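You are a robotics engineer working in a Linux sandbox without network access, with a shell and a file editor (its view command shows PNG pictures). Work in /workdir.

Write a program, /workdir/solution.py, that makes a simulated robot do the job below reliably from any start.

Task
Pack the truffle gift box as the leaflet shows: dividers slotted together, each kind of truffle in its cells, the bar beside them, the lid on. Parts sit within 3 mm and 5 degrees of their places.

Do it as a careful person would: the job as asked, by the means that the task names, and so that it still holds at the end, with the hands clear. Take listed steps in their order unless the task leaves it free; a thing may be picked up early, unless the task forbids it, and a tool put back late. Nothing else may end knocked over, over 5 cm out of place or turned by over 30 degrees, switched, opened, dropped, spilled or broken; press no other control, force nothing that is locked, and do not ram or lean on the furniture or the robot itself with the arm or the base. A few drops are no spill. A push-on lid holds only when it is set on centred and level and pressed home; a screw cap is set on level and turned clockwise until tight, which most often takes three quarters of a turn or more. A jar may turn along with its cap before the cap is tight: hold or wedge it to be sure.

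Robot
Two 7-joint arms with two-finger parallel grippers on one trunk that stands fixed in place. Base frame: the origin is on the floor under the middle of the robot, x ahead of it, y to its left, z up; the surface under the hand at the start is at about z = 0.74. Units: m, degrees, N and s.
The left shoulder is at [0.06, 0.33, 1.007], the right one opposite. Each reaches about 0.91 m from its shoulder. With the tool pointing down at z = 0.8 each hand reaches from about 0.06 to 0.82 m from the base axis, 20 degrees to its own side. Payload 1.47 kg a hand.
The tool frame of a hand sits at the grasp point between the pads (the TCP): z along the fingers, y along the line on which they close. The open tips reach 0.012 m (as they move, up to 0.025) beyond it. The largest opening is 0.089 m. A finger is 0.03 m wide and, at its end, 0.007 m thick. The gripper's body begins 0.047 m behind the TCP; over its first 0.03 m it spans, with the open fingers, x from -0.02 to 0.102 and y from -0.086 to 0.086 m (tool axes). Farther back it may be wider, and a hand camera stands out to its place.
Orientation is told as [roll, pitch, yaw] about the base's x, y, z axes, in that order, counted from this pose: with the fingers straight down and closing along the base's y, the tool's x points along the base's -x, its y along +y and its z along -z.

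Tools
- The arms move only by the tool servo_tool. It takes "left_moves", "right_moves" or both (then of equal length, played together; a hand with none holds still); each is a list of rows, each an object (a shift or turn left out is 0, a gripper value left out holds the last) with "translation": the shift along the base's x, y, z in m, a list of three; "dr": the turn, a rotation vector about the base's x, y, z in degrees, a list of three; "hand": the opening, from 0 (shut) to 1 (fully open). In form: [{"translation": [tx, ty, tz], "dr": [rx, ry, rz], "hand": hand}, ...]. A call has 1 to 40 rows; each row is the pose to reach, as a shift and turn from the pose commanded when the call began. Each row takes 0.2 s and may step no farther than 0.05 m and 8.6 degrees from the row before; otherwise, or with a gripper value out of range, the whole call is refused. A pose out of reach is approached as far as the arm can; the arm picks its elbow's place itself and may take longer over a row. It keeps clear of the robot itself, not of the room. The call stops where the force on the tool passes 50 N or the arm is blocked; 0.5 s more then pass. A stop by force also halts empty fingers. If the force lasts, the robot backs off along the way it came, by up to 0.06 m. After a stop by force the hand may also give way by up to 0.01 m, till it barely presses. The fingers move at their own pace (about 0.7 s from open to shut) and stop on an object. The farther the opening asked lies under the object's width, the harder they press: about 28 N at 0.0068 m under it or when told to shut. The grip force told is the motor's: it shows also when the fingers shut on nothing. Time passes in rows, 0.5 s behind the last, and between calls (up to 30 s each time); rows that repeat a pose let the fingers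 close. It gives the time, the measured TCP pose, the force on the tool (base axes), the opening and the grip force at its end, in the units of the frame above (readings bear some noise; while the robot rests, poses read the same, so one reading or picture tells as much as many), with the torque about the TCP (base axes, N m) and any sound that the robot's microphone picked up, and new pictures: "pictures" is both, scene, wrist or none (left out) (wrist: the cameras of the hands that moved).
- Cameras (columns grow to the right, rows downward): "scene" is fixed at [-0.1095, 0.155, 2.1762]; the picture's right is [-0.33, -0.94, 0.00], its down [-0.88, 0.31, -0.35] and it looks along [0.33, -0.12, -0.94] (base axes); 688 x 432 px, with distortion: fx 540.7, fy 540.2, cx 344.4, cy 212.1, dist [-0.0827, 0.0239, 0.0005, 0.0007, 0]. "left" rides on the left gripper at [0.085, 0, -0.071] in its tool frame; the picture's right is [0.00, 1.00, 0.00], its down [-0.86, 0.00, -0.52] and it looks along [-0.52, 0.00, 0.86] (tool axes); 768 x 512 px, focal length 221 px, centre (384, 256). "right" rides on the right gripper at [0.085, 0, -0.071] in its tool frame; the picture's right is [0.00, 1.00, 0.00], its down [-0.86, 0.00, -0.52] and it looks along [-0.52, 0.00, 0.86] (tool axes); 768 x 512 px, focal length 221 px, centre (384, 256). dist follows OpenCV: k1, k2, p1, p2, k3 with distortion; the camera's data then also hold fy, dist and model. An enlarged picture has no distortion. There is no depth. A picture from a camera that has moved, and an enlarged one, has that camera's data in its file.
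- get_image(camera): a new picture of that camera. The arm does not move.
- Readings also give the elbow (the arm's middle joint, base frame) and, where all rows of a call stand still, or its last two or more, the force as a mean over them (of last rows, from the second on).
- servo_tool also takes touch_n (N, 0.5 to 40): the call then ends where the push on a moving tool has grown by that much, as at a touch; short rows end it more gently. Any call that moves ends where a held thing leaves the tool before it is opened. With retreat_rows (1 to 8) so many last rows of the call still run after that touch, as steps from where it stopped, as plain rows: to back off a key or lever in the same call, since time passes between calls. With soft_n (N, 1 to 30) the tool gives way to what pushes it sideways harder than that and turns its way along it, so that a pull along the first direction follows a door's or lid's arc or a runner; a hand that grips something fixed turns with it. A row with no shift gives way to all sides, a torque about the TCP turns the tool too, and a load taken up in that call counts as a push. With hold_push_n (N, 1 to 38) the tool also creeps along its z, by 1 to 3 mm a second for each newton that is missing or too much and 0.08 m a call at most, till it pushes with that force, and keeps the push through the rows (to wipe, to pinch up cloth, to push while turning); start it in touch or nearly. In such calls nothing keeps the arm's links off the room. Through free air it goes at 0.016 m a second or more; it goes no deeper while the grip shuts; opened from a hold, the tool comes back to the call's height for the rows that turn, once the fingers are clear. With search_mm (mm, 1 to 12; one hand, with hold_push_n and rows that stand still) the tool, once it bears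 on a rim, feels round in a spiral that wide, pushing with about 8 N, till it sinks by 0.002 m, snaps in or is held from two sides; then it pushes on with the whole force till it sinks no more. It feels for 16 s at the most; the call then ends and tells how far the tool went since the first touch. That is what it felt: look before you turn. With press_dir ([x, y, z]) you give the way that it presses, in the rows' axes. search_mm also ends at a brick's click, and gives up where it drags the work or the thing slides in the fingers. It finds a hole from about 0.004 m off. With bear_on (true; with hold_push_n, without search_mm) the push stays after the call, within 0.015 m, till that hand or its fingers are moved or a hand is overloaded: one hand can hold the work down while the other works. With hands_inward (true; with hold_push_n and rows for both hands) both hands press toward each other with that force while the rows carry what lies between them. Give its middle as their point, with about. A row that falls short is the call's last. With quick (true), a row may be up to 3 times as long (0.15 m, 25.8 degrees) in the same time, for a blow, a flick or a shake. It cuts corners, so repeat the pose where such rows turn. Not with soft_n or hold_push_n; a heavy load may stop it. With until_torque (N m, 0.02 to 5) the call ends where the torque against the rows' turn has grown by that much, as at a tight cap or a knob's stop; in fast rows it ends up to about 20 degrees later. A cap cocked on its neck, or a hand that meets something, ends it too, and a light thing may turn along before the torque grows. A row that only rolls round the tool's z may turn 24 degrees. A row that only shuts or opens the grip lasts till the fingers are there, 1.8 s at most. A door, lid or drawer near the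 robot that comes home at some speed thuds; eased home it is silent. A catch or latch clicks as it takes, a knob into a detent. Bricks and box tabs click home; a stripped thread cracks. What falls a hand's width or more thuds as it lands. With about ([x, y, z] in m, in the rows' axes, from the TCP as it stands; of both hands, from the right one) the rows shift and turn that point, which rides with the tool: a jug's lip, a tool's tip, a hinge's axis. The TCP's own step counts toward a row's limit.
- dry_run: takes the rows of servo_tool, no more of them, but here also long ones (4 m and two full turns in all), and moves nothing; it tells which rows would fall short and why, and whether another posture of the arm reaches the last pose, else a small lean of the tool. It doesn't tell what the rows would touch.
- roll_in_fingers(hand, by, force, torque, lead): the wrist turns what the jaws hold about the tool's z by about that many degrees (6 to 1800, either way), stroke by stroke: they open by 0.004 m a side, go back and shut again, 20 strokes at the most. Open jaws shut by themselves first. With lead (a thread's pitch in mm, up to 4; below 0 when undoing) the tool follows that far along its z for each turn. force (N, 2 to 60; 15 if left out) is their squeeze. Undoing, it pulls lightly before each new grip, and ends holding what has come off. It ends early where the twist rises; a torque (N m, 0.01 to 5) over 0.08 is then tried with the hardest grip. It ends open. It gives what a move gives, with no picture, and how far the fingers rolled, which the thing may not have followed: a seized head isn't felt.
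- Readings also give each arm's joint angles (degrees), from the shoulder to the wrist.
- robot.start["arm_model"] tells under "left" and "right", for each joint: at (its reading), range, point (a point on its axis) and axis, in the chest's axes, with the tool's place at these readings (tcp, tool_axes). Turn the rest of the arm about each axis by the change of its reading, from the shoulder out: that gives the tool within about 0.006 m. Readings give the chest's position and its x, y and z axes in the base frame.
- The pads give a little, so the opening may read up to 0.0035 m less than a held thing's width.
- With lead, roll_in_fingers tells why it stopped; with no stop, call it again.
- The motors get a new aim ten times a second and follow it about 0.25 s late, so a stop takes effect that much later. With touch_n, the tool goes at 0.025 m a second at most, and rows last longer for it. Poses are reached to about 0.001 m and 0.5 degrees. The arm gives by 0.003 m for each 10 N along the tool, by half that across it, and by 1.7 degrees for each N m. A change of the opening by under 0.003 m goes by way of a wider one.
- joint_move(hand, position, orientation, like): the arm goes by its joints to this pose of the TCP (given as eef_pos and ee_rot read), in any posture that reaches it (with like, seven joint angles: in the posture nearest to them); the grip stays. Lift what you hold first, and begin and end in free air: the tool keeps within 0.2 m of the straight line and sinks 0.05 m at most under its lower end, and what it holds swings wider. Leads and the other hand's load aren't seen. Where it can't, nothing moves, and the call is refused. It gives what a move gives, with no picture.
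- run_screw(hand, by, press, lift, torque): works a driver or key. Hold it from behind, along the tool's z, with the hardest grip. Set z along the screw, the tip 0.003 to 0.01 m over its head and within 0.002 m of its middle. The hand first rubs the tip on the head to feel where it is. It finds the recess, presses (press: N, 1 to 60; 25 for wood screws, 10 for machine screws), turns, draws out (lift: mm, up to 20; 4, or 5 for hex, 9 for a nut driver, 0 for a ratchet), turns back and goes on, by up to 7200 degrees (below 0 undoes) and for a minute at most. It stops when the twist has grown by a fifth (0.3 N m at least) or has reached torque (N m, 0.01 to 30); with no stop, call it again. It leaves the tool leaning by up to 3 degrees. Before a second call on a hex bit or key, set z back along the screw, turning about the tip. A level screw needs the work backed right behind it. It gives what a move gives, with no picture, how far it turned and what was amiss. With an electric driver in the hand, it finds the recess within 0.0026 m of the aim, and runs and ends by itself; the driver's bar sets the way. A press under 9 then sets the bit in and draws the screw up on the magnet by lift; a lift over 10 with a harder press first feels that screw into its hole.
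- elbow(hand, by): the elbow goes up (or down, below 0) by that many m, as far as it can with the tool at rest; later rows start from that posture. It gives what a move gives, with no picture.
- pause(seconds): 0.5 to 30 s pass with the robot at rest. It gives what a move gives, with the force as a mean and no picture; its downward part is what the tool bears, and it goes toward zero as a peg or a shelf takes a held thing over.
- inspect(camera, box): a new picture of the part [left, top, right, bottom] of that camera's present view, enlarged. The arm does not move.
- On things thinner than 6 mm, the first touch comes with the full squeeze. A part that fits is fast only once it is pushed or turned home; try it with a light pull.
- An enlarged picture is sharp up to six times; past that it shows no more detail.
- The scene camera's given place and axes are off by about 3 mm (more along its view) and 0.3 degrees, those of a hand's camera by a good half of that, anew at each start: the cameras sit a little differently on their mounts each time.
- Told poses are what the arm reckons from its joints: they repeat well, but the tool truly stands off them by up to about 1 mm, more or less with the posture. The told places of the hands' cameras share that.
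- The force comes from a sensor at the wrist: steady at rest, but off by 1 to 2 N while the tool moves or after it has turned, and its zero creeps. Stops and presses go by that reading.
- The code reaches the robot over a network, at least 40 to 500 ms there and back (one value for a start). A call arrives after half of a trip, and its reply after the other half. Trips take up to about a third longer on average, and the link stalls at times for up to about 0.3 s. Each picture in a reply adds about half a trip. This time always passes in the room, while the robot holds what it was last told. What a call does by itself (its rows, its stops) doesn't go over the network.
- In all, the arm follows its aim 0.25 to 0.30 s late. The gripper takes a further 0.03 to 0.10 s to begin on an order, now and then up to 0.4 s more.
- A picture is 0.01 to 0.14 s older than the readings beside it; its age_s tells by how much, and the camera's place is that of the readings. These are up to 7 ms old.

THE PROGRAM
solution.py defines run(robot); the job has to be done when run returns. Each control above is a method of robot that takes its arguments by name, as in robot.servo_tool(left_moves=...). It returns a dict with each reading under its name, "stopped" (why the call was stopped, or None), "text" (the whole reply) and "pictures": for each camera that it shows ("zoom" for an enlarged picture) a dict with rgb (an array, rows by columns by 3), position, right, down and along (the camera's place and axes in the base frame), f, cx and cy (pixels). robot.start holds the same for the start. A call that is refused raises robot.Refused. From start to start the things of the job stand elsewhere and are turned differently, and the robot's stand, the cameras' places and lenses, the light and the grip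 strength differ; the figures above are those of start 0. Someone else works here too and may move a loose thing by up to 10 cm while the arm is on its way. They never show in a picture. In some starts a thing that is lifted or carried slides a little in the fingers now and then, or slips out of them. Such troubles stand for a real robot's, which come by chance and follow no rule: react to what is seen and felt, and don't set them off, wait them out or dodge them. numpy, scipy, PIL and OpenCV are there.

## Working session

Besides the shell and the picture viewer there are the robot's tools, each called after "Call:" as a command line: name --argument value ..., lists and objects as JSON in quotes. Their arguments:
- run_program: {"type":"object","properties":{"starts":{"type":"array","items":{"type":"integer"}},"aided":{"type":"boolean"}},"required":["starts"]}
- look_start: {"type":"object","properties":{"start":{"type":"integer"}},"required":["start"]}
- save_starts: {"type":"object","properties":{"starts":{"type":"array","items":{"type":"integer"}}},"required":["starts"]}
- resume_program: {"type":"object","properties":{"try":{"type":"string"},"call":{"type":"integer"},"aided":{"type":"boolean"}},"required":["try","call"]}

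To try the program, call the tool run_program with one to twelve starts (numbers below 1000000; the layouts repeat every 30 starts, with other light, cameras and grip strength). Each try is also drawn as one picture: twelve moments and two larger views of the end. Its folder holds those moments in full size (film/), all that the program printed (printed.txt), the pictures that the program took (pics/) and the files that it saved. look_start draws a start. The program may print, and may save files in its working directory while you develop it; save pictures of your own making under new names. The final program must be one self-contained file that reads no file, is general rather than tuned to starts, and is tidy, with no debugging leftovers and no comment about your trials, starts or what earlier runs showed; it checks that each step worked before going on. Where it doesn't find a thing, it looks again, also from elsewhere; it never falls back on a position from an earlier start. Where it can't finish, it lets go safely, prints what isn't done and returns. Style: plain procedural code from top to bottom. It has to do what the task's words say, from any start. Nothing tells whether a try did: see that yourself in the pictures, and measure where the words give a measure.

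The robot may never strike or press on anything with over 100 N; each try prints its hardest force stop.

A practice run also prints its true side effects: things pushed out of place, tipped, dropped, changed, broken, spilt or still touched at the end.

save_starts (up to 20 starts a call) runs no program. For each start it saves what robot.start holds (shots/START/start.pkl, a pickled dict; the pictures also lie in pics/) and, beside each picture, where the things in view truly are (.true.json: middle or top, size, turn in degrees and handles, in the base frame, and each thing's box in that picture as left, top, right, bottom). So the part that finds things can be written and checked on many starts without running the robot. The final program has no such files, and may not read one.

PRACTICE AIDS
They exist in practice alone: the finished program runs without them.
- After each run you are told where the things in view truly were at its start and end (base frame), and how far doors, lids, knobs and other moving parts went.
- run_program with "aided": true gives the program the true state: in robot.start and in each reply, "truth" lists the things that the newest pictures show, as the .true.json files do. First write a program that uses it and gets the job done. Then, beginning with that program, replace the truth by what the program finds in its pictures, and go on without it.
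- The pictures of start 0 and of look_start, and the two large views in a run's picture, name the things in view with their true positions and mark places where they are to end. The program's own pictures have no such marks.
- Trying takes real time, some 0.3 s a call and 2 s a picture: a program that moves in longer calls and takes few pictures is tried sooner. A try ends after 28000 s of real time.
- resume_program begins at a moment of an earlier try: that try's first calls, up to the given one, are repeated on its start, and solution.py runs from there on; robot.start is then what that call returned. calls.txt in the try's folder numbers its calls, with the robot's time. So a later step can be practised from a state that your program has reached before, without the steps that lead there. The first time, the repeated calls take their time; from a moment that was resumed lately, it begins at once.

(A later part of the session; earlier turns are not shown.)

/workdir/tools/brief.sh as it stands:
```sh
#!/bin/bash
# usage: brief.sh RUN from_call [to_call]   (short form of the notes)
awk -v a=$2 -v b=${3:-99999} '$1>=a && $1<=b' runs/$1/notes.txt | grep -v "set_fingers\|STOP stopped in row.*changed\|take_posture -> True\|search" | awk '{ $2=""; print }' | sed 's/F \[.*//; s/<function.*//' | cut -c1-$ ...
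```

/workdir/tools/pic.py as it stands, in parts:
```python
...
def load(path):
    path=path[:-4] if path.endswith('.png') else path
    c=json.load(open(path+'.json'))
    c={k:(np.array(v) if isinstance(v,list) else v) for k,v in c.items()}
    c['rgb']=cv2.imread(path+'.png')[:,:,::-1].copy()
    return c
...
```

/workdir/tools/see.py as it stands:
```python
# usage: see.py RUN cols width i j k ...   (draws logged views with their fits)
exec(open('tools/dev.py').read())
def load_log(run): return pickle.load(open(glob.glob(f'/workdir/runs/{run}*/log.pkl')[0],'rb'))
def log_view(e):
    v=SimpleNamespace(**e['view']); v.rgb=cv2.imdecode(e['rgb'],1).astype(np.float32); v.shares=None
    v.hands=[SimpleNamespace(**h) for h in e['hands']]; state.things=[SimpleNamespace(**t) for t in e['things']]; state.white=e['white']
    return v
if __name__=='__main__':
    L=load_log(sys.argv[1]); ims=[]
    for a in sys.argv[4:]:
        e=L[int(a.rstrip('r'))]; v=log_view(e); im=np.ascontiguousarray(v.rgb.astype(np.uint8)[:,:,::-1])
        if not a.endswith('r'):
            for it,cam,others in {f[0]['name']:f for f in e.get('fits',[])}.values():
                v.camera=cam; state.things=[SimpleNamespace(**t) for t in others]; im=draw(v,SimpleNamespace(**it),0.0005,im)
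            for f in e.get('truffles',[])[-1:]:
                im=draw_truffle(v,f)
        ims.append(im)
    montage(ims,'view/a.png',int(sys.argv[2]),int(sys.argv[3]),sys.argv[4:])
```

```bash
cd /workdir; tools/brief.sh 033_start51 575 640; sed -n 595,620p runs/033_start51/calls.txt | cut -c1-250; ls runs/033_start51 runs/033_start51/film
```

```text
575  fit box [136] 0.79 (-0.0 1.0 -0.3 | 0.0 0.1 -0.2)
575  truffle [136] raspberry 0.70 [545.8 130.4 762.9] [ 0.2 -1.1 -0. ] tilt 3
575  truffle [136] raspberry 0.70 [545.9 130.4 762.9] [ 0. -0. -0.] tilt 0
575  look_into right (1, 0) raspberry [ 1.2 0. -0. ] tilt 0
575  > fill_cell (2,1)
578  fit box [137] 0.87 (-0.0 -1.0 -0.3 | -0.2 -0.2 0.1)
578  truffle [137] raspberry 0.71 [502.5 76.5 762.8] [-0.1 0.3 0. ] tilt 4
578  truffle [137] raspberry 0.71 [502.5 76.5 762.8] [ 0. -0.1 0. ] tilt 0
578  look_into right (2, 1) raspberry [-0.3 -0.1 0. ] tilt 0
578  > pack_bar
578  > put_in right bar 
578  > locate bar right
584  fit bar [138, 139] 0.05 (-1.4 -6.8 0.5 | -0.0 0.0 -2.8)
584  !! > look_again bar right
590  fit bar [140, 141] 0.80 (1.7 1.2 -0.6 | -0.2 0.0 0.4)
596  fit bar [142, 143] 0.83 (0.2 0.3 0.6 | -0.0 -0.0 0.0)
598  !! SHORT right (7.5 6.1 -26.2 | -3.0 5.7 -1.8) ["right joints allow a turn about the tool's z of: [240.0, -130.0]"]
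600  !! STOP stopped in row 7 (right hand): the force on the tool passed
602  !! SHORT right (-1.0 -1.5 3.7 | 0.2 -0.9 0.4) ["right joints allow a turn about the tool's z of: [240.0, -130.0]", 'stop
604  approach -> (-15.0 0.0 44.8 | 180.0 -0.0 0.0)
605  fit bar [144] 0.09 (59.0 0.8 -0.2 | 0.3 -0.0 7.8)
605  > locate bar right
611  fit bar [145, 146] 0.76 (-6.4 -5.9 -0.4 | 0.0 -0.1 -3.1)
613  !! SHORT right (0.8 4.8 -11.3 | -1.1 3.2 -1.4) ["right joints allow a turn about the tool's z of: [240.0, -130.0]", 'sto
615  !! SHORT right (0.7 4.1 11.2 | 0.9 -3.2 1.3) ["right joints allow a turn about the tool's z of: [60.0, -310.0]", 'stops 
617  approach -> (-15.0 0.0 44.8 | 180.0 -0.0 0.0)
618  fit bar [147] 0.95 (-2.2 0.0 -0.0 | 0.2 0.1 0.1)
620  lower -> 0.0000 
621  grasp -> True
629  fit box [149, 150] 0.45 (2.2 -4.5 -1.3 | -0.2 0.4 3.7)
629  !! > look_again box right
635  fit box [151, 152] 0.82 (-0.3 -0.2 0.4 | -0.1 -0.0 1.5)
595 867.7 s servo_tool
596 867.8 s inspect
597 868.4 s dry_run
598 870.5 s servo_tool
599 870.7 s dry_run
600 872.6 s servo_tool
601 872.7 s dry_run
602 874.7 s servo_tool
603 874.9 s dry_run
604 876.8 s servo_tool
605 876.9 s inspect
606 877.4 s dry_run
607 880.9 s servo_tool
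608 881.0 s inspect
609 881.4 s dry_run
610 883.7 s servo_tool
611 883.8 s inspect
612 884.3 s dry_run
613 887.2 s servo_tool
614 887.4 s dry_run
615 893.2 s servo_tool
616 893.5 s dry_run
617 899.3 s servo_tool
618 899.4 s inspect
619 900.8 s servo_tool
620 902.7 s servo_tool
runs/033_start51:
calls.txt
film
film.png
log.pkl
notes.txt
pics
printed.txt
solution.py
state_101.pkl
state_119.pkl
state_137.pkl
state_155.pkl
state_173.pkl
state_206.pkl
state_21.pkl
state_234.pkl
state_264.pkl
state_291.pkl
state_317.pkl
state_36.pkl
state_362.pkl
state_389.pkl
state_416.pkl
state_446.pkl
state_484.pkl
state_511.pkl
state_538.pkl
state_543.pkl
state_548.pkl
state_551.pkl
state_554.pkl
state_557.pkl
state_56.pkl
state_560.pkl
state_563.pkl
state_566.pkl
state_569.pkl
state_572.pkl
state_575.pkl
state_578.pkl
state_65.pkl
state_658.pkl
state_702.pkl
state_704.pkl
state_83.pkl

runs/033_start51/film:
00_0s.png
01_45s.png
02_87s.png
03_119s.png
04_172s.png
05_244s.png
06_346s.png
07_478s.png
08_656s.png
09_771s.png
10_901s.png
11_1047s.png
```

```bash
cd /workdir; awk '$1>=578 && $1<=660' runs/033_start51/notes.txt | cut -c1-420; python3 tools/see.py 033_start51 3 520 138 140 142 143 144 145 146 147 149
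```

```text
 578  846.6   fit box [137] 0.87 (-0.0 -1.0 -0.3 | -0.2 -0.2 0.1)
 578  846.6   truffle [137] raspberry 0.71 [502.5  76.5 762.8] [-0.1  0.3  0. ] tilt 4
 578  846.6   truffle [137] raspberry 0.71 [502.5  76.5 762.8] [ 0.  -0.1  0. ] tilt 0
 578  846.6     look_into right (2, 1) raspberry [-0.3 -0.1  0. ] tilt 0
 578  846.6 > pack_bar
 578  846.6 > put_in right bar <function pick_bar a <function traced.<lo <function insert_bar j [25, 30, 12, 93, -7, 58, -142]
 578  846.6 > locate bar right
 584  854.9   fit bar [138, 139] 0.05 (-1.4 -6.8 0.5 | -0.0 0.0 -2.8)
 584  854.9 !! > look_again bar right
 590  860.8   search [140, 141] 0.84 (765.0 -353.0 740.0 | 0.0 0.0 52.0)
 590  860.8   fit bar [140, 141] 0.80 (1.7 1.2 -0.6 | -0.2 0.0 0.4)
 596  867.7   fit bar [142, 143] 0.83 (0.2 0.3 0.6 | -0.0 -0.0 0.0)
 598  870.5 !!   SHORT right (7.5 6.1 -26.2 | -3.0 5.7 -1.8) ["right joints allow a turn about the tool's z of: [240.0, -130.0]"]
 600  870.5 !!   STOP stopped in row 7 (right hand): the force on the tool passed 
 602  874.7 !!   SHORT right (-1.0 -1.5 3.7 | 0.2 -0.9 0.4) ["right joints allow a turn about the tool's z of: [240.0, -130.0]", 'stops so far: 1, the hardest at 50 N']
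 604  876.8     approach -> (-15.0 0.0 44.8 | 180.0 -0.0 0.0)
 605  876.8   fit bar [144] 0.09 (59.0 0.8 -0.2 | 0.3 -0.0 7.8)
 605  876.8 > locate bar right
 611  883.7   fit bar [145, 146] 0.76 (-6.4 -5.9 -0.4 | 0.0 -0.1 -3.1)
 613  887.2 !!   SHORT right (0.8 4.8 -11.3 | -1.1 3.2 -1.4) ["right joints allow a turn about the tool's z of: [240.0, -130.0]", 'stops so far: 1, the hardest at 50 N']
 615  893.2 !!   SHORT right (0.7 4.1 11.2 | 0.9 -3.2 1.3) ["right joints allow a turn about the tool's z of: [60.0, -310.0]", 'stops so far: 1, the hardest at 50 N']
 617  899.3     approach -> (-15.0 0.0 44.8 | 180.0 -0.0 0.0)
 618  899.3   fit bar [147] 0.95 (-2.2 0.0 -0.0 | 0.2 0.1 0.1)
 620  902.7     lower -> 0.0000 F [-0.1  0.1  0. ] w 0.0305 0.1
 621  903.9     set_fingers -> 0.0193 F [-0.2  0.1 -0.1] w 0.0193 27.6
 621  903.9     grasp -> True
 629  912.1   fit box [149, 150] 0.45 (2.2 -4.5 -1.3 | -0.2 0.4 3.7)
 629  912.1 !! > look_again box right
 635  923.4   search [151, 152] 0.79 (546.0 70.0 740.0 | 0.0 0.0 -80.0)
 635  923.4   fit box [151, 152] 0.82 (-0.3 -0.2 0.4 | -0.1 -0.0 1.5)
 644  936.0   fit box [154, 155] 0.77 (1.0 0.3 0.2 | 0.2 0.2 -0.1)
 644  936.0   fit bar [154, 155] 0.83 (0.5 -0.4 1.4 | 2.1 -0.2 -0.0)
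 644  936.0   fit bar [154] 0.87 (0.0 -0.0 -0.0 | -0.0 -0.0 0.0)
 648  939.3   fit box [156, 157] 0.77 (-0.2 0.1 -0.1 | -0.0 0.0 0.0)
 648  939.3   fit bar [156, 157] 0.87 (0.1 -0.2 -0.0 | -1.4 0.1 0.0)
 648  939.3   fit bar [156] 0.92 (0.0 -0.0 0.0 | -0.0 -0.0 0.0)
 650  944.8     lower -> -0.0002 F [ 0.1  0.2 -0.8] w 0.0188 27.6
 651  946.1     set_fingers -> 0.0260 F [ 0.1 -0.1 -0.2] w 0.026 0.0
 655  950.4   fit box [158] 0.88 (-0.2 -0.6 0.6 | -0.0 -0.2 0.1)
 658  952.6   fit box [159] 0.82 (0.2 0.2 0.0 | 0.0 0.1 -0.0)
 658  952.6   right way [0.7978 0.4    0.4    0.7973] (566.8 -30.2 750.1 | 0.4 -0.2 11.5)
 658  952.6   fit bar [158, 159] 0.95 (0.9 1.3 -0.0 | -0.0 0.0 0.0)
 658  952.6     is_home -> True
 658  952.6 > close_lid
 658  952.6 > put_in left lid <function pick_lid a <function pick_falle <function set_lid_on j [21, -66, -37, 146, -4, 93, 94]
 660  957.2 > locate lid left
```

View /workdir/view/a.png

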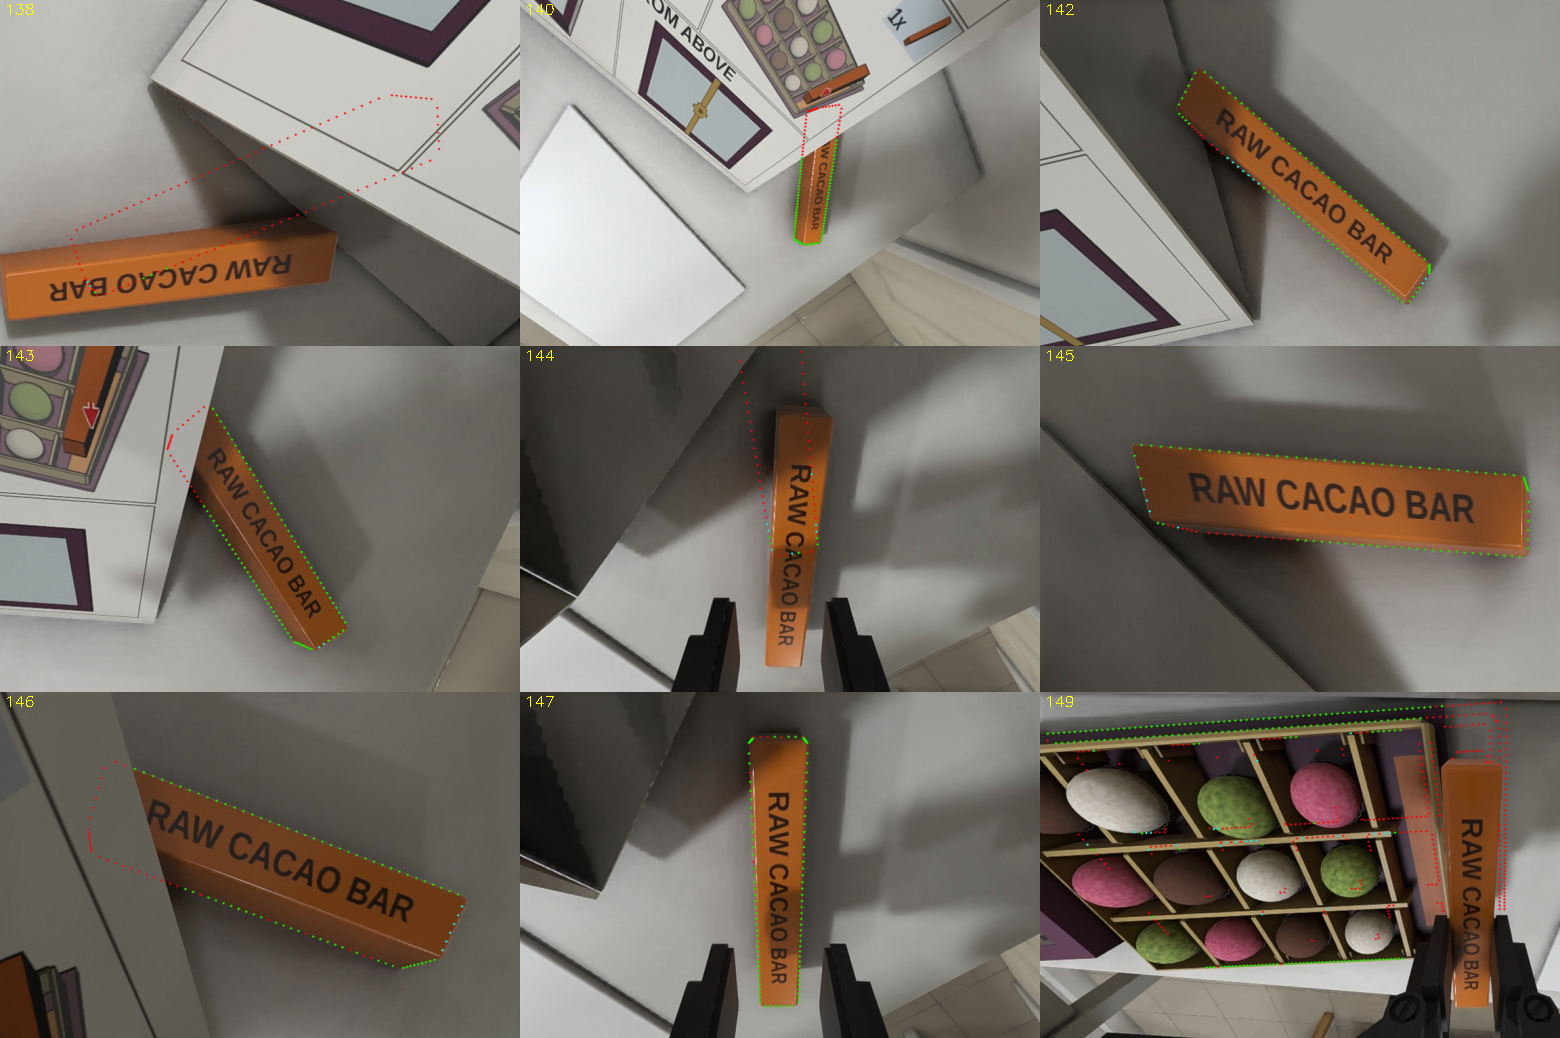

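```bash
cd /workdir; cut -c1-600 runs/033_start51/printed.txt | head -40; python3 - <<'E'
import pickle,numpy as np
L=pickle.load(open('runs/033_start51/log.pkl','rb'))
for i in (0,137,138,143,144,146,149,160):
    e=L[i]
    print(i,e['call'],[ (t['name'],np.round(t['frame'][:3,3],3)) for t in e['things'] if t['name'] in('leaflet','box','wall','bar')])
    print('    ',[(t['name'],t['centre'],t['yaw']) for t in e['truth'] or [] if any(k in t['name'] for k in ('leaflet','box','bar','stand','easel'))])
E
```

```text
The box is packed and closed.
0 7 []
     [('gift box', [0.554, 0.043, 0.753], -82.0)]
137 578 [('leaflet', array([0.69, 0.01, 0.74])), ('wall', array([0.897, 0.01 , 0.74 ])), ('box', array([0.558, 0.041, 0.741])), ('bar', array([ 0.759, -0.311,  0.74 ]))]
     [('gift box', [0.557, 0.041, 0.753], -82.0)]
138 581 [('leaflet', array([0.69, 0.01, 0.74])), ('wall', array([0.897, 0.01 , 0.74 ])), ('box', array([0.557, 0.041, 0.741])), ('bar', array([ 0.759, -0.311,  0.74 ]))]
     [('gift box', [0.557, 0.041, 0.753], -82.0)]
143 596 [('leaflet', array([0.69, 0.01, 0.74])), ('wall', array([0.897, 0.01 , 0.74 ])), ('box', array([0.557, 0.041, 0.741])), ('bar', array([ 0.765, -0.351,  0.739]))]
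     [('gift box', [0.557, 0.041, 0.753], -82.0)]
144 605 [('leaflet', array([0.69, 0.01, 0.74])), ('wall', array([0.897, 0.01 , 0.74 ])), ('box', array([0.557, 0.041, 0.741])), ('bar', array([ 0.765, -0.351,  0.74 ]))]
     [('gift box', [0.552, 0.053, 0.753], -80.0)]
146 611 [('leaflet', array([0.69, 0.01, 0.74])), ('wall', array([0.897, 0.01 , 0.74 ])), ('box', array([0.557, 0.041, 0.741])), ('bar', array([ 0.765, -0.351,  0.74 ]))]
     [('gift box', [0.552, 0.053, 0.753], -80.0)]
149 628 [('leaflet', array([0.69, 0.01, 0.74])), ('wall', array([0.897, 0.01 , 0.74 ])), ('box', array([0.557, 0.041, 0.741])), ('bar', array([ 0.57 , -0.059,  0.788]))]
     [('gift box', [0.546, 0.07, 0.753], -79.0)]
160 663 [('leaflet', array([0.69, 0.01, 0.74])), ('wall', array([0.897, 0.01 , 0.74 ])), ('box', array([0.546, 0.069, 0.741]))]
     [('gift box', [0.546, 0.07, 0.753], -79.0)]
```

View /workdir/runs/033_start51/film.png

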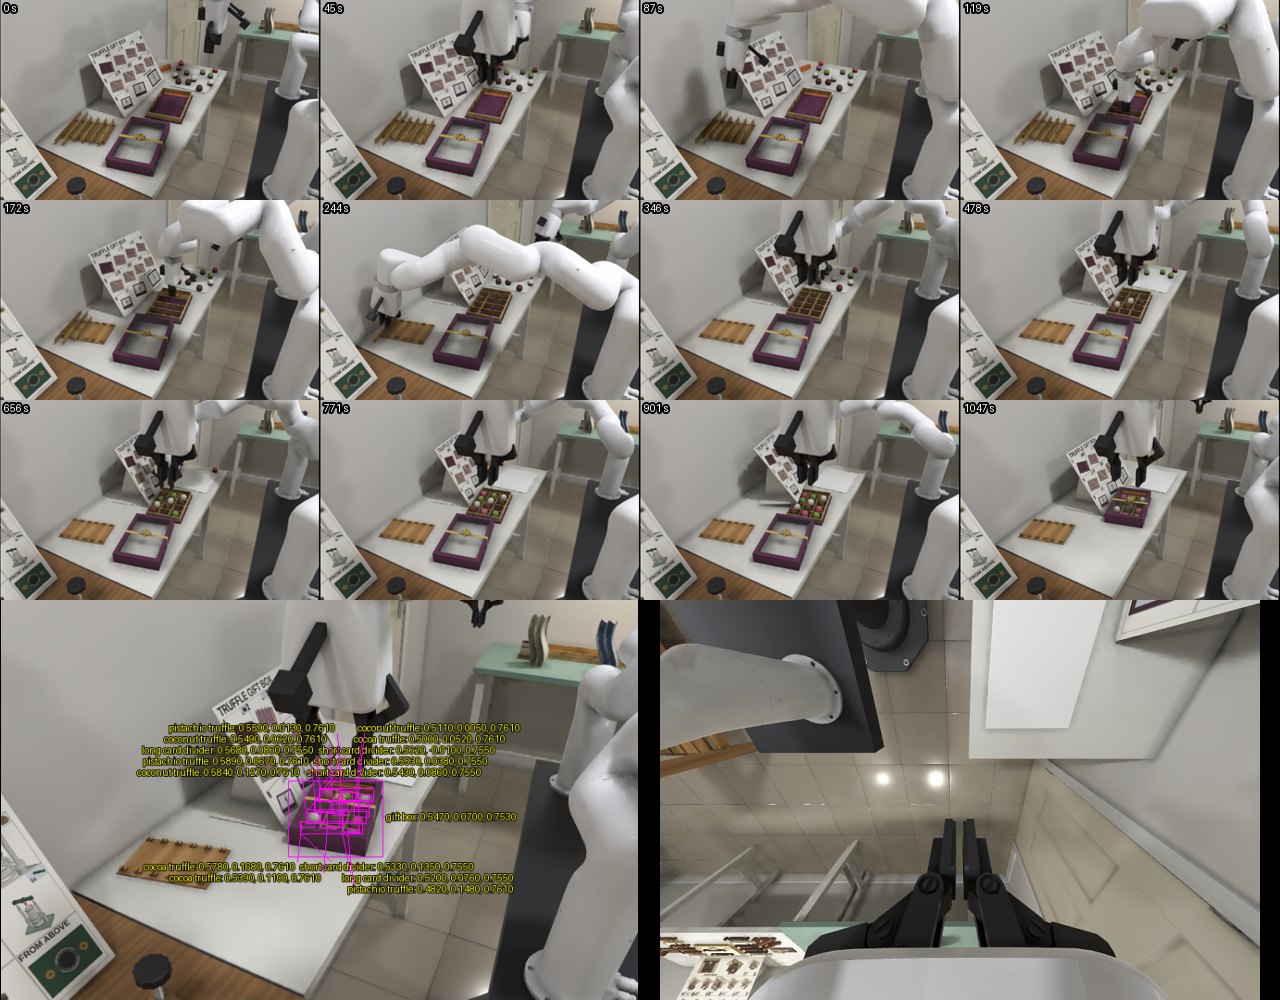

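```bash
cd /workdir; python3 - <<'E'
from PIL import Image
import glob
fs=sorted(glob.glob('runs/033_start51/film/*.png'))
ims=[Image.open(fs[i]) for i in (0,6,7,8,9,10)]
print(ims[0].size)
w,h=ims[0].size
o=Image.new('RGB',(3*w,2*h))
for i,m in enumerate(ims): o.paste(m,((i%3)*w,(i//3)*h))
o.save('view/a.png')
E
grep -n '!!' runs/033_start51/notes.txt | cut -c1-250
```

```text
(640, 400)
47:  97  146.3 !!   SHORT left (-0.9 -0.6 -4.1 | -0.2 -0.1 0.2) ["left joints allow a turn about the tool's z of: [60.0, -350.0]"]
50:  99  149.5 !!   SHORT left (0.8 -0.0 4.5 | 0.1 0.0 0.2) ["left joints allow a turn about the tool's z of: [60.0, -350.0]"]
66: 115  175.2 !!   SHORT left (-0.7 -0.9 -4.6 | 0.1 -0.2 -0.3) ["left joints allow a turn about the tool's z of: [60.0, -340.0]"]
69: 117  178.4 !!   SHORT left (0.8 1.0 4.2 | -0.2 0.4 -0.3) ["left joints allow a turn about the tool's z of: [60.0, -340.0]"]
85: 133  203.5 !!   SHORT left (-0.3 -1.4 -4.1 | 0.0 -0.1 0.2) ["left joints allow a turn about the tool's z of: [60.0, -340.0]"]
104: 151  231.2 !!   SHORT left (-0.2 -0.5 -4.4 | 0.1 0.1 0.1) ["left joints allow a turn about the tool's z of: [150.0, -260.0]"]
107: 153  234.4 !!   SHORT left (0.1 1.1 4.0 | 0.1 0.2 0.1) ["left joints allow a turn about the tool's z of: [150.0, -260.0]"]
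123: 169  264.7 !!   SHORT left (-0.6 1.1 -4.7 | -0.3 -0.3 0.1) ["left joints allow a turn about the tool's z of: [340.0, -90.0]"]
126: 171  267.9 !!   SHORT left (0.6 -1.1 4.5 | -0.2 0.2 0.1) ["left joints allow a turn about the tool's z of: [340.0, -80.0]"]
336: 479  702.0 !!   STOP stopped in row 2 (right hand): the held thing left the tool;
445: 584  854.9 !! > look_again bar right
449: 598  870.5 !!   SHORT right (7.5 6.1 -26.2 | -3.0 5.7 -1.8) ["right joints allow a turn about the tool's z of: [240.0, -130.0]"]
450: 600  870.5 !!   STOP stopped in row 7 (right hand): the force on the tool passed 
451: 602  874.7 !!   SHORT right (-1.0 -1.5 3.7 | 0.2 -0.9 0.4) ["right joints allow a turn about the tool's z of: [240.0, -130.0]", 'stops so far: 1, the hardest at 50 N']
456: 613  887.2 !!   SHORT right (0.8 4.8 -11.3 | -1.1 3.2 -1.4) ["right joints allow a turn about the tool's z of: [240.0, -130.0]", 'stops so far: 1, the hardest at 50 N']
457: 615  893.2 !!   SHORT right (0.7 4.1 11.2 | 0.9 -3.2 1.3) ["right joints allow a turn about the tool's z of: [60.0, -310.0]", 'stops so far: 1, the hardest at 50 N']
464: 629  912.1 !! > look_again box right
484: 666  972.3 !! > look_again lid left
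```

View /workdir/view/a.png

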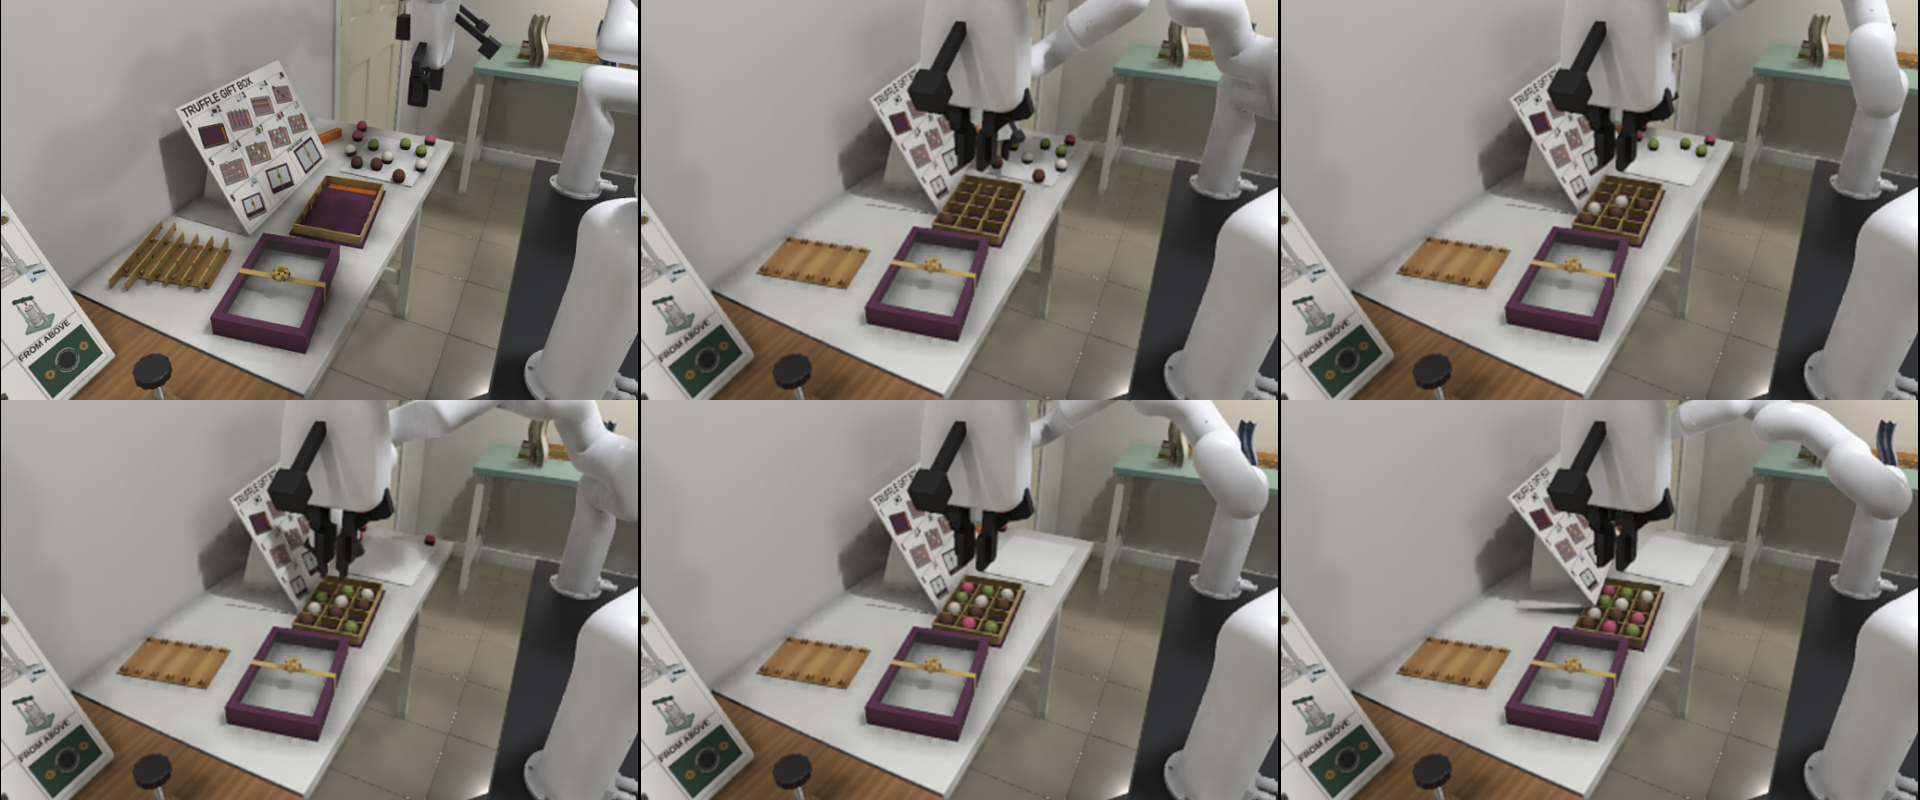

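```bash
cd /workdir; python3 - <<'E'
from PIL import Image
import glob
fs=sorted(glob.glob('runs/033_start51/film/*.png'))
ims=[Image.open(fs[i]) for i in (0,1,2,3,4,5)]
w,h=ims[0].size
o=Image.new('RGB',(3*w,2*h))
for i,m in enumerate(ims): o.paste(m,((i%3)*w,(i//3)*h))
o.save('view/a.png')
E
awk '$1>=50 && $1<=180' runs/033_start51/notes.txt | grep -v 'lower\|set_fing' | cut -c1-150
```

```text
  53   79.2   fit box [10, 11, 12, 13, 14] 0.98 (-0.2 0.3 -0.7 | -0.2 0.0 -0.2)
  53   79.2 > measure_wall left
  56   84.8 > fit_dividers range(0, 4)
  56   84.8 > locate rack left
  62   89.4   fit rack [16, 17] 0.98 (-0.6 0.3 -0.5 | -0.1 -0.1 0.8)
  65   97.9 > put_in left divider <function pick_divid <function traced.<lo <function traced.<lo j [-19, 9, 8, 101, -10, 58, -147]
  67  101.2     approach -> (0.0 -82.5 39.8 | 180.0 -0.0 0.0)
  68  101.2   fit rack [19] 0.86 (-0.1 -0.1 0.4 | 0.1 0.1 -0.0)
  71  105.9     grasp -> True
  72  107.8 > insert_divider left divider
  76  112.1   fit box [20, 21] 0.93 (0.5 -0.2 -0.2 | 0.1 -0.2 0.0)
  76  112.1   fit divider [20, 21] 0.97 (0.1 0.3 0.4 | -0.4 0.0 0.2)
  76  112.1   fit divider [20] 0.98 (0.0 -0.0 0.0 | -0.0 0.0 0.1)
  78  115.7   STOP stopped in row 5 (left hand): the force on the tool changed 
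  79  117.3   STOP stopped in row 6 (left hand): the force on the tool changed 
  83  122.1   fit box [22, 23] 0.93 (-0.0 -0.2 -0.3 | -0.1 0.0 -0.4)
  83  122.1   fit divider [22, 23] 0.97 (-0.0 0.7 0.6 | 1.7 0.4 -0.1)
  83  122.1     is_home -> True
  83  122.1 > put_in left divider <function pick_divid <function traced.<lo <function traced.<lo j [0, 25, 26, 112, -14, 45, -138]
  85  128.1     approach -> (0.0 -49.5 39.8 | 180.0 -0.0 0.0)
  86  128.1   fit rack [24] 0.90 (0.5 1.5 -0.3 | 0.1 -0.0 -0.4)
  89  133.0     grasp -> True
  90  134.8 > insert_divider left divider
  94  139.1   fit box [25, 26] 0.89 (-0.1 0.6 0.4 | 0.1 0.0 0.0)
  94  139.1   fit divider [25, 26] 0.97 (-0.4 0.3 0.8 | -0.2 0.2 -0.0)
  94  139.1   fit divider [25] 0.95 (-0.1 0.0 -0.0 | 0.0 -0.0 -0.0)
  97  146.3 !!   SHORT left (-0.9 -0.6 -4.1 | -0.2 -0.1 0.2) ["left joints allow a turn about the tool's z of: [60.0, -350.0]"]
  99  149.5 !!   SHORT left (0.8 -0.0 4.5 | 0.1 0.0 0.2) ["left joints allow a turn about the tool's z of: [60.0, -350.0]"]
 101  149.5   fit box [27, 28] 0.92 (-0.1 0.3 -0.1 | -0.0 0.0 -0.1)
 101  149.5   fit divider [27, 28] 0.97 (0.0 0.6 0.9 | 0.0 0.2 -0.1)
 101  149.5     is_home -> True
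 101  149.5 > put_in left divider <function pick_divid <function traced.<lo <function traced.<lo j [5, 31, 27, 105, -17, 48, -133]
 103  156.1     approach -> (0.0 -16.5 39.8 | 180.0 -0.0 0.0)
 104  156.1   fit rack [29] 0.90 (-0.1 0.2 -0.6 | -0.0 -0.0 -0.2)
 107  161.1     grasp -> True
 108  163.2 > insert_divider left divider
 112  167.8   fit box [30, 31] 0.88 (0.4 0.2 0.2 | 0.0 -0.0 0.0)
 112  167.8   fit divider [30, 31] 0.98 (-0.0 0.6 1.8 | -0.3 0.1 0.0)
 112  167.8   fit divider [30] 0.98 (-0.0 -0.0 0.0 | 0.0 -0.0 0.0)
 114  171.6   STOP stopped in row 8 (left hand): the force on the tool changed 
 115  175.2 !!   SHORT left (-0.7 -0.9 -4.6 | 0.1 -0.2 -0.3) ["left joints allow a turn about the tool's z of: [60.0, -340.0]"]
 117  178.4 !!   SHORT left (0.8 1.0 4.2 | -0.2 0.4 -0.3) ["left joints allow a turn about the tool's z of: [60.0, -340.0]"]
 119  178.4   fit box [32, 33] 0.90 (0.3 0.7 -0.0 | -0.0 0.0 0.2)
 119  178.4   fit divider [32, 33] 0.97 (-0.1 0.4 0.5 | -0.0 0.2 0.0)
 119  178.4     is_home -> True
 119  178.4 > put_in left divider <function pick_divid <function traced.<lo <function traced.<lo j [10, 36, 27, 96, -19, 52, -128]
 121  184.7     approach -> (0.0 15.1 39.7 | -176.0 0.0 0.0)
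 122  184.7   fit rack [34] 0.93 (-0.2 0.1 -0.2 | 0.0 -0.0 0.1)
 125  189.5     grasp -> True
 126  191.6 > insert_divider left divider
 130  196.1   fit box [35, 36] 0.92 (-0.0 -0.1 0.3 | 0.0 0.0 0.0)
 130  196.1   fit divider [35, 36] 0.94 (-0.2 0.2 1.8 | 0.2 0.1 -0.0)
 130  196.1   fit divider [35] 0.89 (0.0 0.0 -0.0 | 0.0 -0.0 -0.0)
 132  199.9   STOP stopped in row 8 (left hand): the force on the tool changed 
 133  203.5 !!   SHORT left (-0.3 -1.4 -4.1 | 0.0 -0.1 0.2) ["left joints allow a turn about the tool's z of: [60.0, -340.0]"]
 137  206.7   fit box [37, 38] 0.91 (1.1 0.9 -0.4 | -0.0 -0.0 -0.1)
 137  206.7   fit divider [37, 38] 0.97 (-0.0 0.3 0.6 | 0.0 0.2 -0.1)
 137  206.7     is_home -> True
 137  206.7 > fit_dividers range(4, 6)
 137  206.7 > put_in left divider <function pick_divid <function traced.<lo <function traced.<lo j [16, 43, 27, 85, -21, 57, -124]
 139  213.2     approach -> (19.5 45.4 39.3 | -168.0 0.0 0.0)
 140  213.2   fit rack [39] 0.86 (-0.4 1.2 0.2 | -0.1 0.0 -0.6)
 143  217.8     grasp -> True
 144  219.9 > insert_divider left divider
 148  224.0   fit box [40, 41] 0.86 (0.0 -0.6 -0.1 | 0.0 0.0 -0.0)
 148  224.0   fit divider [40, 41] 0.94 (0.6 0.0 1.5 | -0.4 -0.1 0.0)
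 148  224.0   fit divider [40] 1.00 (-0.0 0.0 0.0 | -0.0 -0.0 -0.0)
 150  227.7   STOP stopped in row 8 (left hand): the force on the tool changed 
 151  231.2 !!   SHORT left (-0.2 -0.5 -4.4 | 0.1 0.1 0.1) ["left joints allow a turn about the tool's z of: [150.0, -260.0]"]
 153  234.4 !!   SHORT left (0.1 1.1 4.0 | 0.1 0.2 0.1) ["left joints allow a turn about the tool's z of: [150.0, -260.0]"]
 155  234.4   fit box [42, 43] 0.90 (0.0 0.2 0.3 | 0.1 -0.0 0.0)
 155  234.4   fit divider [42, 43] 0.96 (-0.1 0.4 0.1 | -1.2 -0.1 -0.3)
 155  234.4     is_home -> True
 155  234.4 > put_in left divider <function pick_divid <function traced.<lo <function traced.<lo j [20, 34, 11, 97, -8, 48, -49]
 157  243.8     approach -> (-26.5 76.4 38.8 | 0.0 177.8 28.2)
 158  243.8   fit rack [44] 0.96 (1.3 0.9 0.4 | -0.1 0.1 -0.3)
 161  249.2     grasp -> True
 162  252.1 > insert_divider left divider
 166  257.0   fit box [45, 46] 0.89 (0.0 -0.3 0.1 | -0.2 0.1 0.0)
 166  257.0   fit divider [45, 46] 0.96 (-0.8 -0.1 1.9 | -0.2 -0.4 -0.2)
 166  257.0   fit divider [45] 1.00 (0.0 -0.0 0.0 | -0.0 0.0 -0.0)
 168  261.1   STOP stopped in row 8 (left hand): the force on the tool changed 
 169  264.7 !!   SHORT left (-0.6 1.1 -4.7 | -0.3 -0.3 0.1) ["left joints allow a turn about the tool's z of: [340.0, -90.0]"]
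 171  267.9 !!   SHORT left (0.6 -1.1 4.5 | -0.2 0.2 0.1) ["left joints allow a turn about the tool's z of: [340.0, -80.0]"]
 173  267.9   fit box [47, 48] 0.89 (-0.1 0.4 -0.0 | 0.1 0.1 0.1)
 173  267.9   fit divider [47, 48] 0.95 (0.2 0.9 -0.2 | -0.4 -0.2 -0.0)
 173  267.9     is_home -> True
 173  267.9 > pack_truffles
 173  267.9 > fill_cell (0,0)
 178  278.6   fit box [49] 0.96 (0.1 0.5 -1.0 | -0.1 0.0 -0.1)
 178  278.6   truffle [49] cocoa -0.67 [595.6 156.9 761. ] [ 1.7 18.9 -0.2] tilt 168
 178  278.6     look_into left (0, 0) None
```

View /workdir/view/a.png

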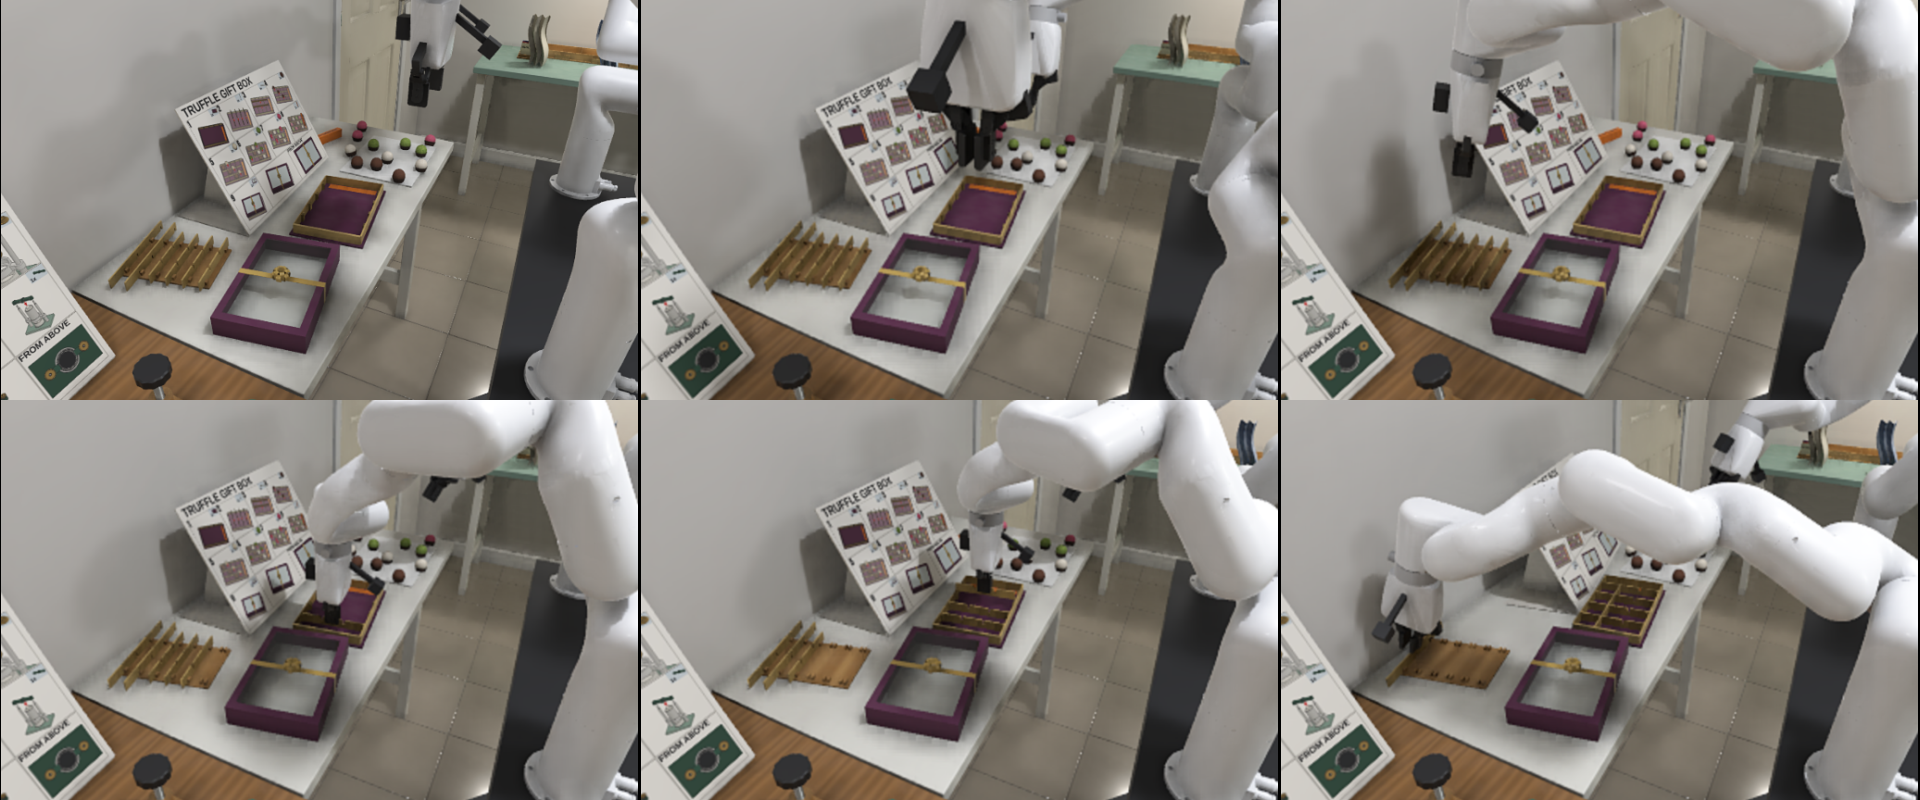

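```bash
cd /workdir; python3 tools/see.py 033_start51 4 450 33r 36r 38r 39r 40r 41r 42r 43r 44r 45r 46r 48r; python3 - <<'E'
import pickle,numpy as np
L=pickle.load(open('runs/033_start51/log.pkl','rb'))
for i in range(30,49):
    e=L[i]
    print(i,e['call'],e['time'],e['view']['hand'],[np.round(h['frame'][:3,3],3) for h in e['hands']], [(t['name'],t['centre'],t['yaw']) for t in e['truth'] or [] if any(k in t['name'] for k in ('leaflet','bar','stand','easel'))])
print([(t['name'],np.round(t['frame'][:3,3],3)) for t in L[39]['things'] if t['name']!='truffle'])
E
```

```text
30 111 167.8 left [array([0.577, 0.001, 0.816]), array([ 0.427, -0.197,  0.981])] []
31 112 167.8 right [array([0.577, 0.001, 0.816]), array([ 0.427, -0.197,  0.981])] []
32 118 178.4 left [array([0.559, 0.013, 0.814]), array([ 0.427, -0.197,  0.981])] []
33 119 178.4 right [array([0.559, 0.013, 0.814]), array([ 0.427, -0.197,  0.981])] []
34 122 184.7 left [array([0.785, 0.362, 0.814]), array([ 0.427, -0.197,  0.981])] []
35 129 196.1 left [array([ 0.584, -0.05 ,  0.815]), array([ 0.427, -0.197,  0.981])] []
36 130 196.1 right [array([ 0.584, -0.05 ,  0.815]), array([ 0.427, -0.197,  0.981])] []
37 136 206.7 left [array([ 0.566, -0.037,  0.814]), array([ 0.427, -0.197,  0.981])] []
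38 137 206.7 right [array([ 0.566, -0.037,  0.814]), array([ 0.427, -0.197,  0.981])] []
39 140 213.2 left [array([0.814, 0.35 , 0.809]), array([ 0.427, -0.197,  0.981])] []
40 147 224.0 left [array([0.594, 0.056, 0.808]), array([ 0.427, -0.197,  0.981])] []
41 148 224.0 right [array([0.594, 0.056, 0.808]), array([ 0.427, -0.197,  0.981])] []
42 154 234.4 left [array([0.58 , 0.038, 0.81 ]), array([ 0.427, -0.197,  0.981])] []
43 155 234.4 right [array([0.58 , 0.038, 0.81 ]), array([ 0.427, -0.197,  0.981])] []
44 158 243.8 left [array([0.832, 0.402, 0.81 ]), array([ 0.427, -0.197,  0.981])] []
45 165 257.0 left [array([0.543, 0.063, 0.816]), array([ 0.427, -0.197,  0.981])] []
46 166 257.0 right [array([0.543, 0.063, 0.816]), array([ 0.427, -0.197,  0.981])] []
47 172 267.9 left [array([0.526, 0.076, 0.814]), array([ 0.427, -0.197,  0.981])] []
48 173 267.9 right [array([0.526, 0.076, 0.814]), array([ 0.427, -0.197,  0.981])] []
[('leaflet', array([0.69, 0.01, 0.74])), ('wall', array([0.897, 0.01 , 0.74 ])), ('box', array([0.557, 0.041, 0.74 ])), ('rack', array([0.773, 0.359, 0.739])), ('lid', array([0.54 , 0.343, 0.74 ])), ('bar', array([ 0.759, -0.311,  0.74 ]))]
```

View /workdir/view/a.png

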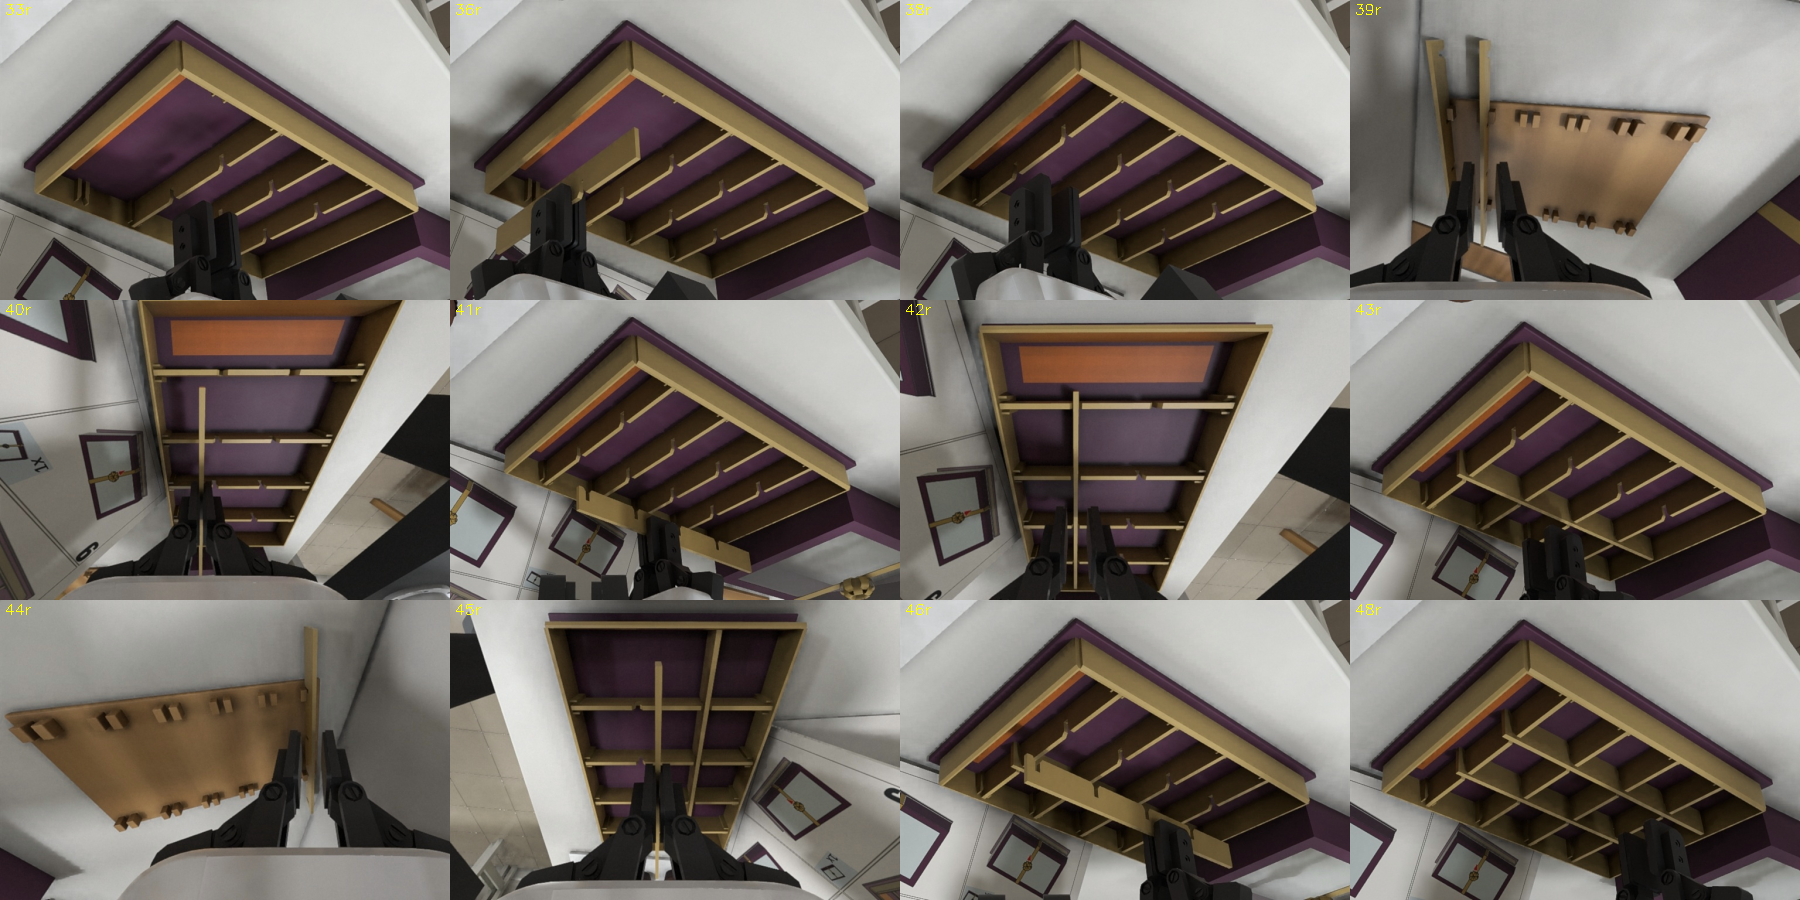

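```bash
cd /workdir; sed -n 137,148p runs/033_start51/calls.txt; cat > solution.py <<'E'
def run(robot):
    print({k: v for k, v in robot.start.items() if k in ('time', 'left_eef_pos', 'left_ee_rot', 'left_joint angles', 'left_elbow')})
    robot.get_image(camera='scene')
E
```

```text
137 207.0 s inspect
138 209.0 s dry_run
139 213.2 s servo_tool
140 213.3 s inspect
141 214.7 s servo_tool
142 216.5 s servo_tool
143 217.8 s servo_tool
144 219.9 s servo_tool
145 220.1 s dry_run
146 224.0 s servo_tool
147 224.1 s inspect
148 224.3 s inspect
```

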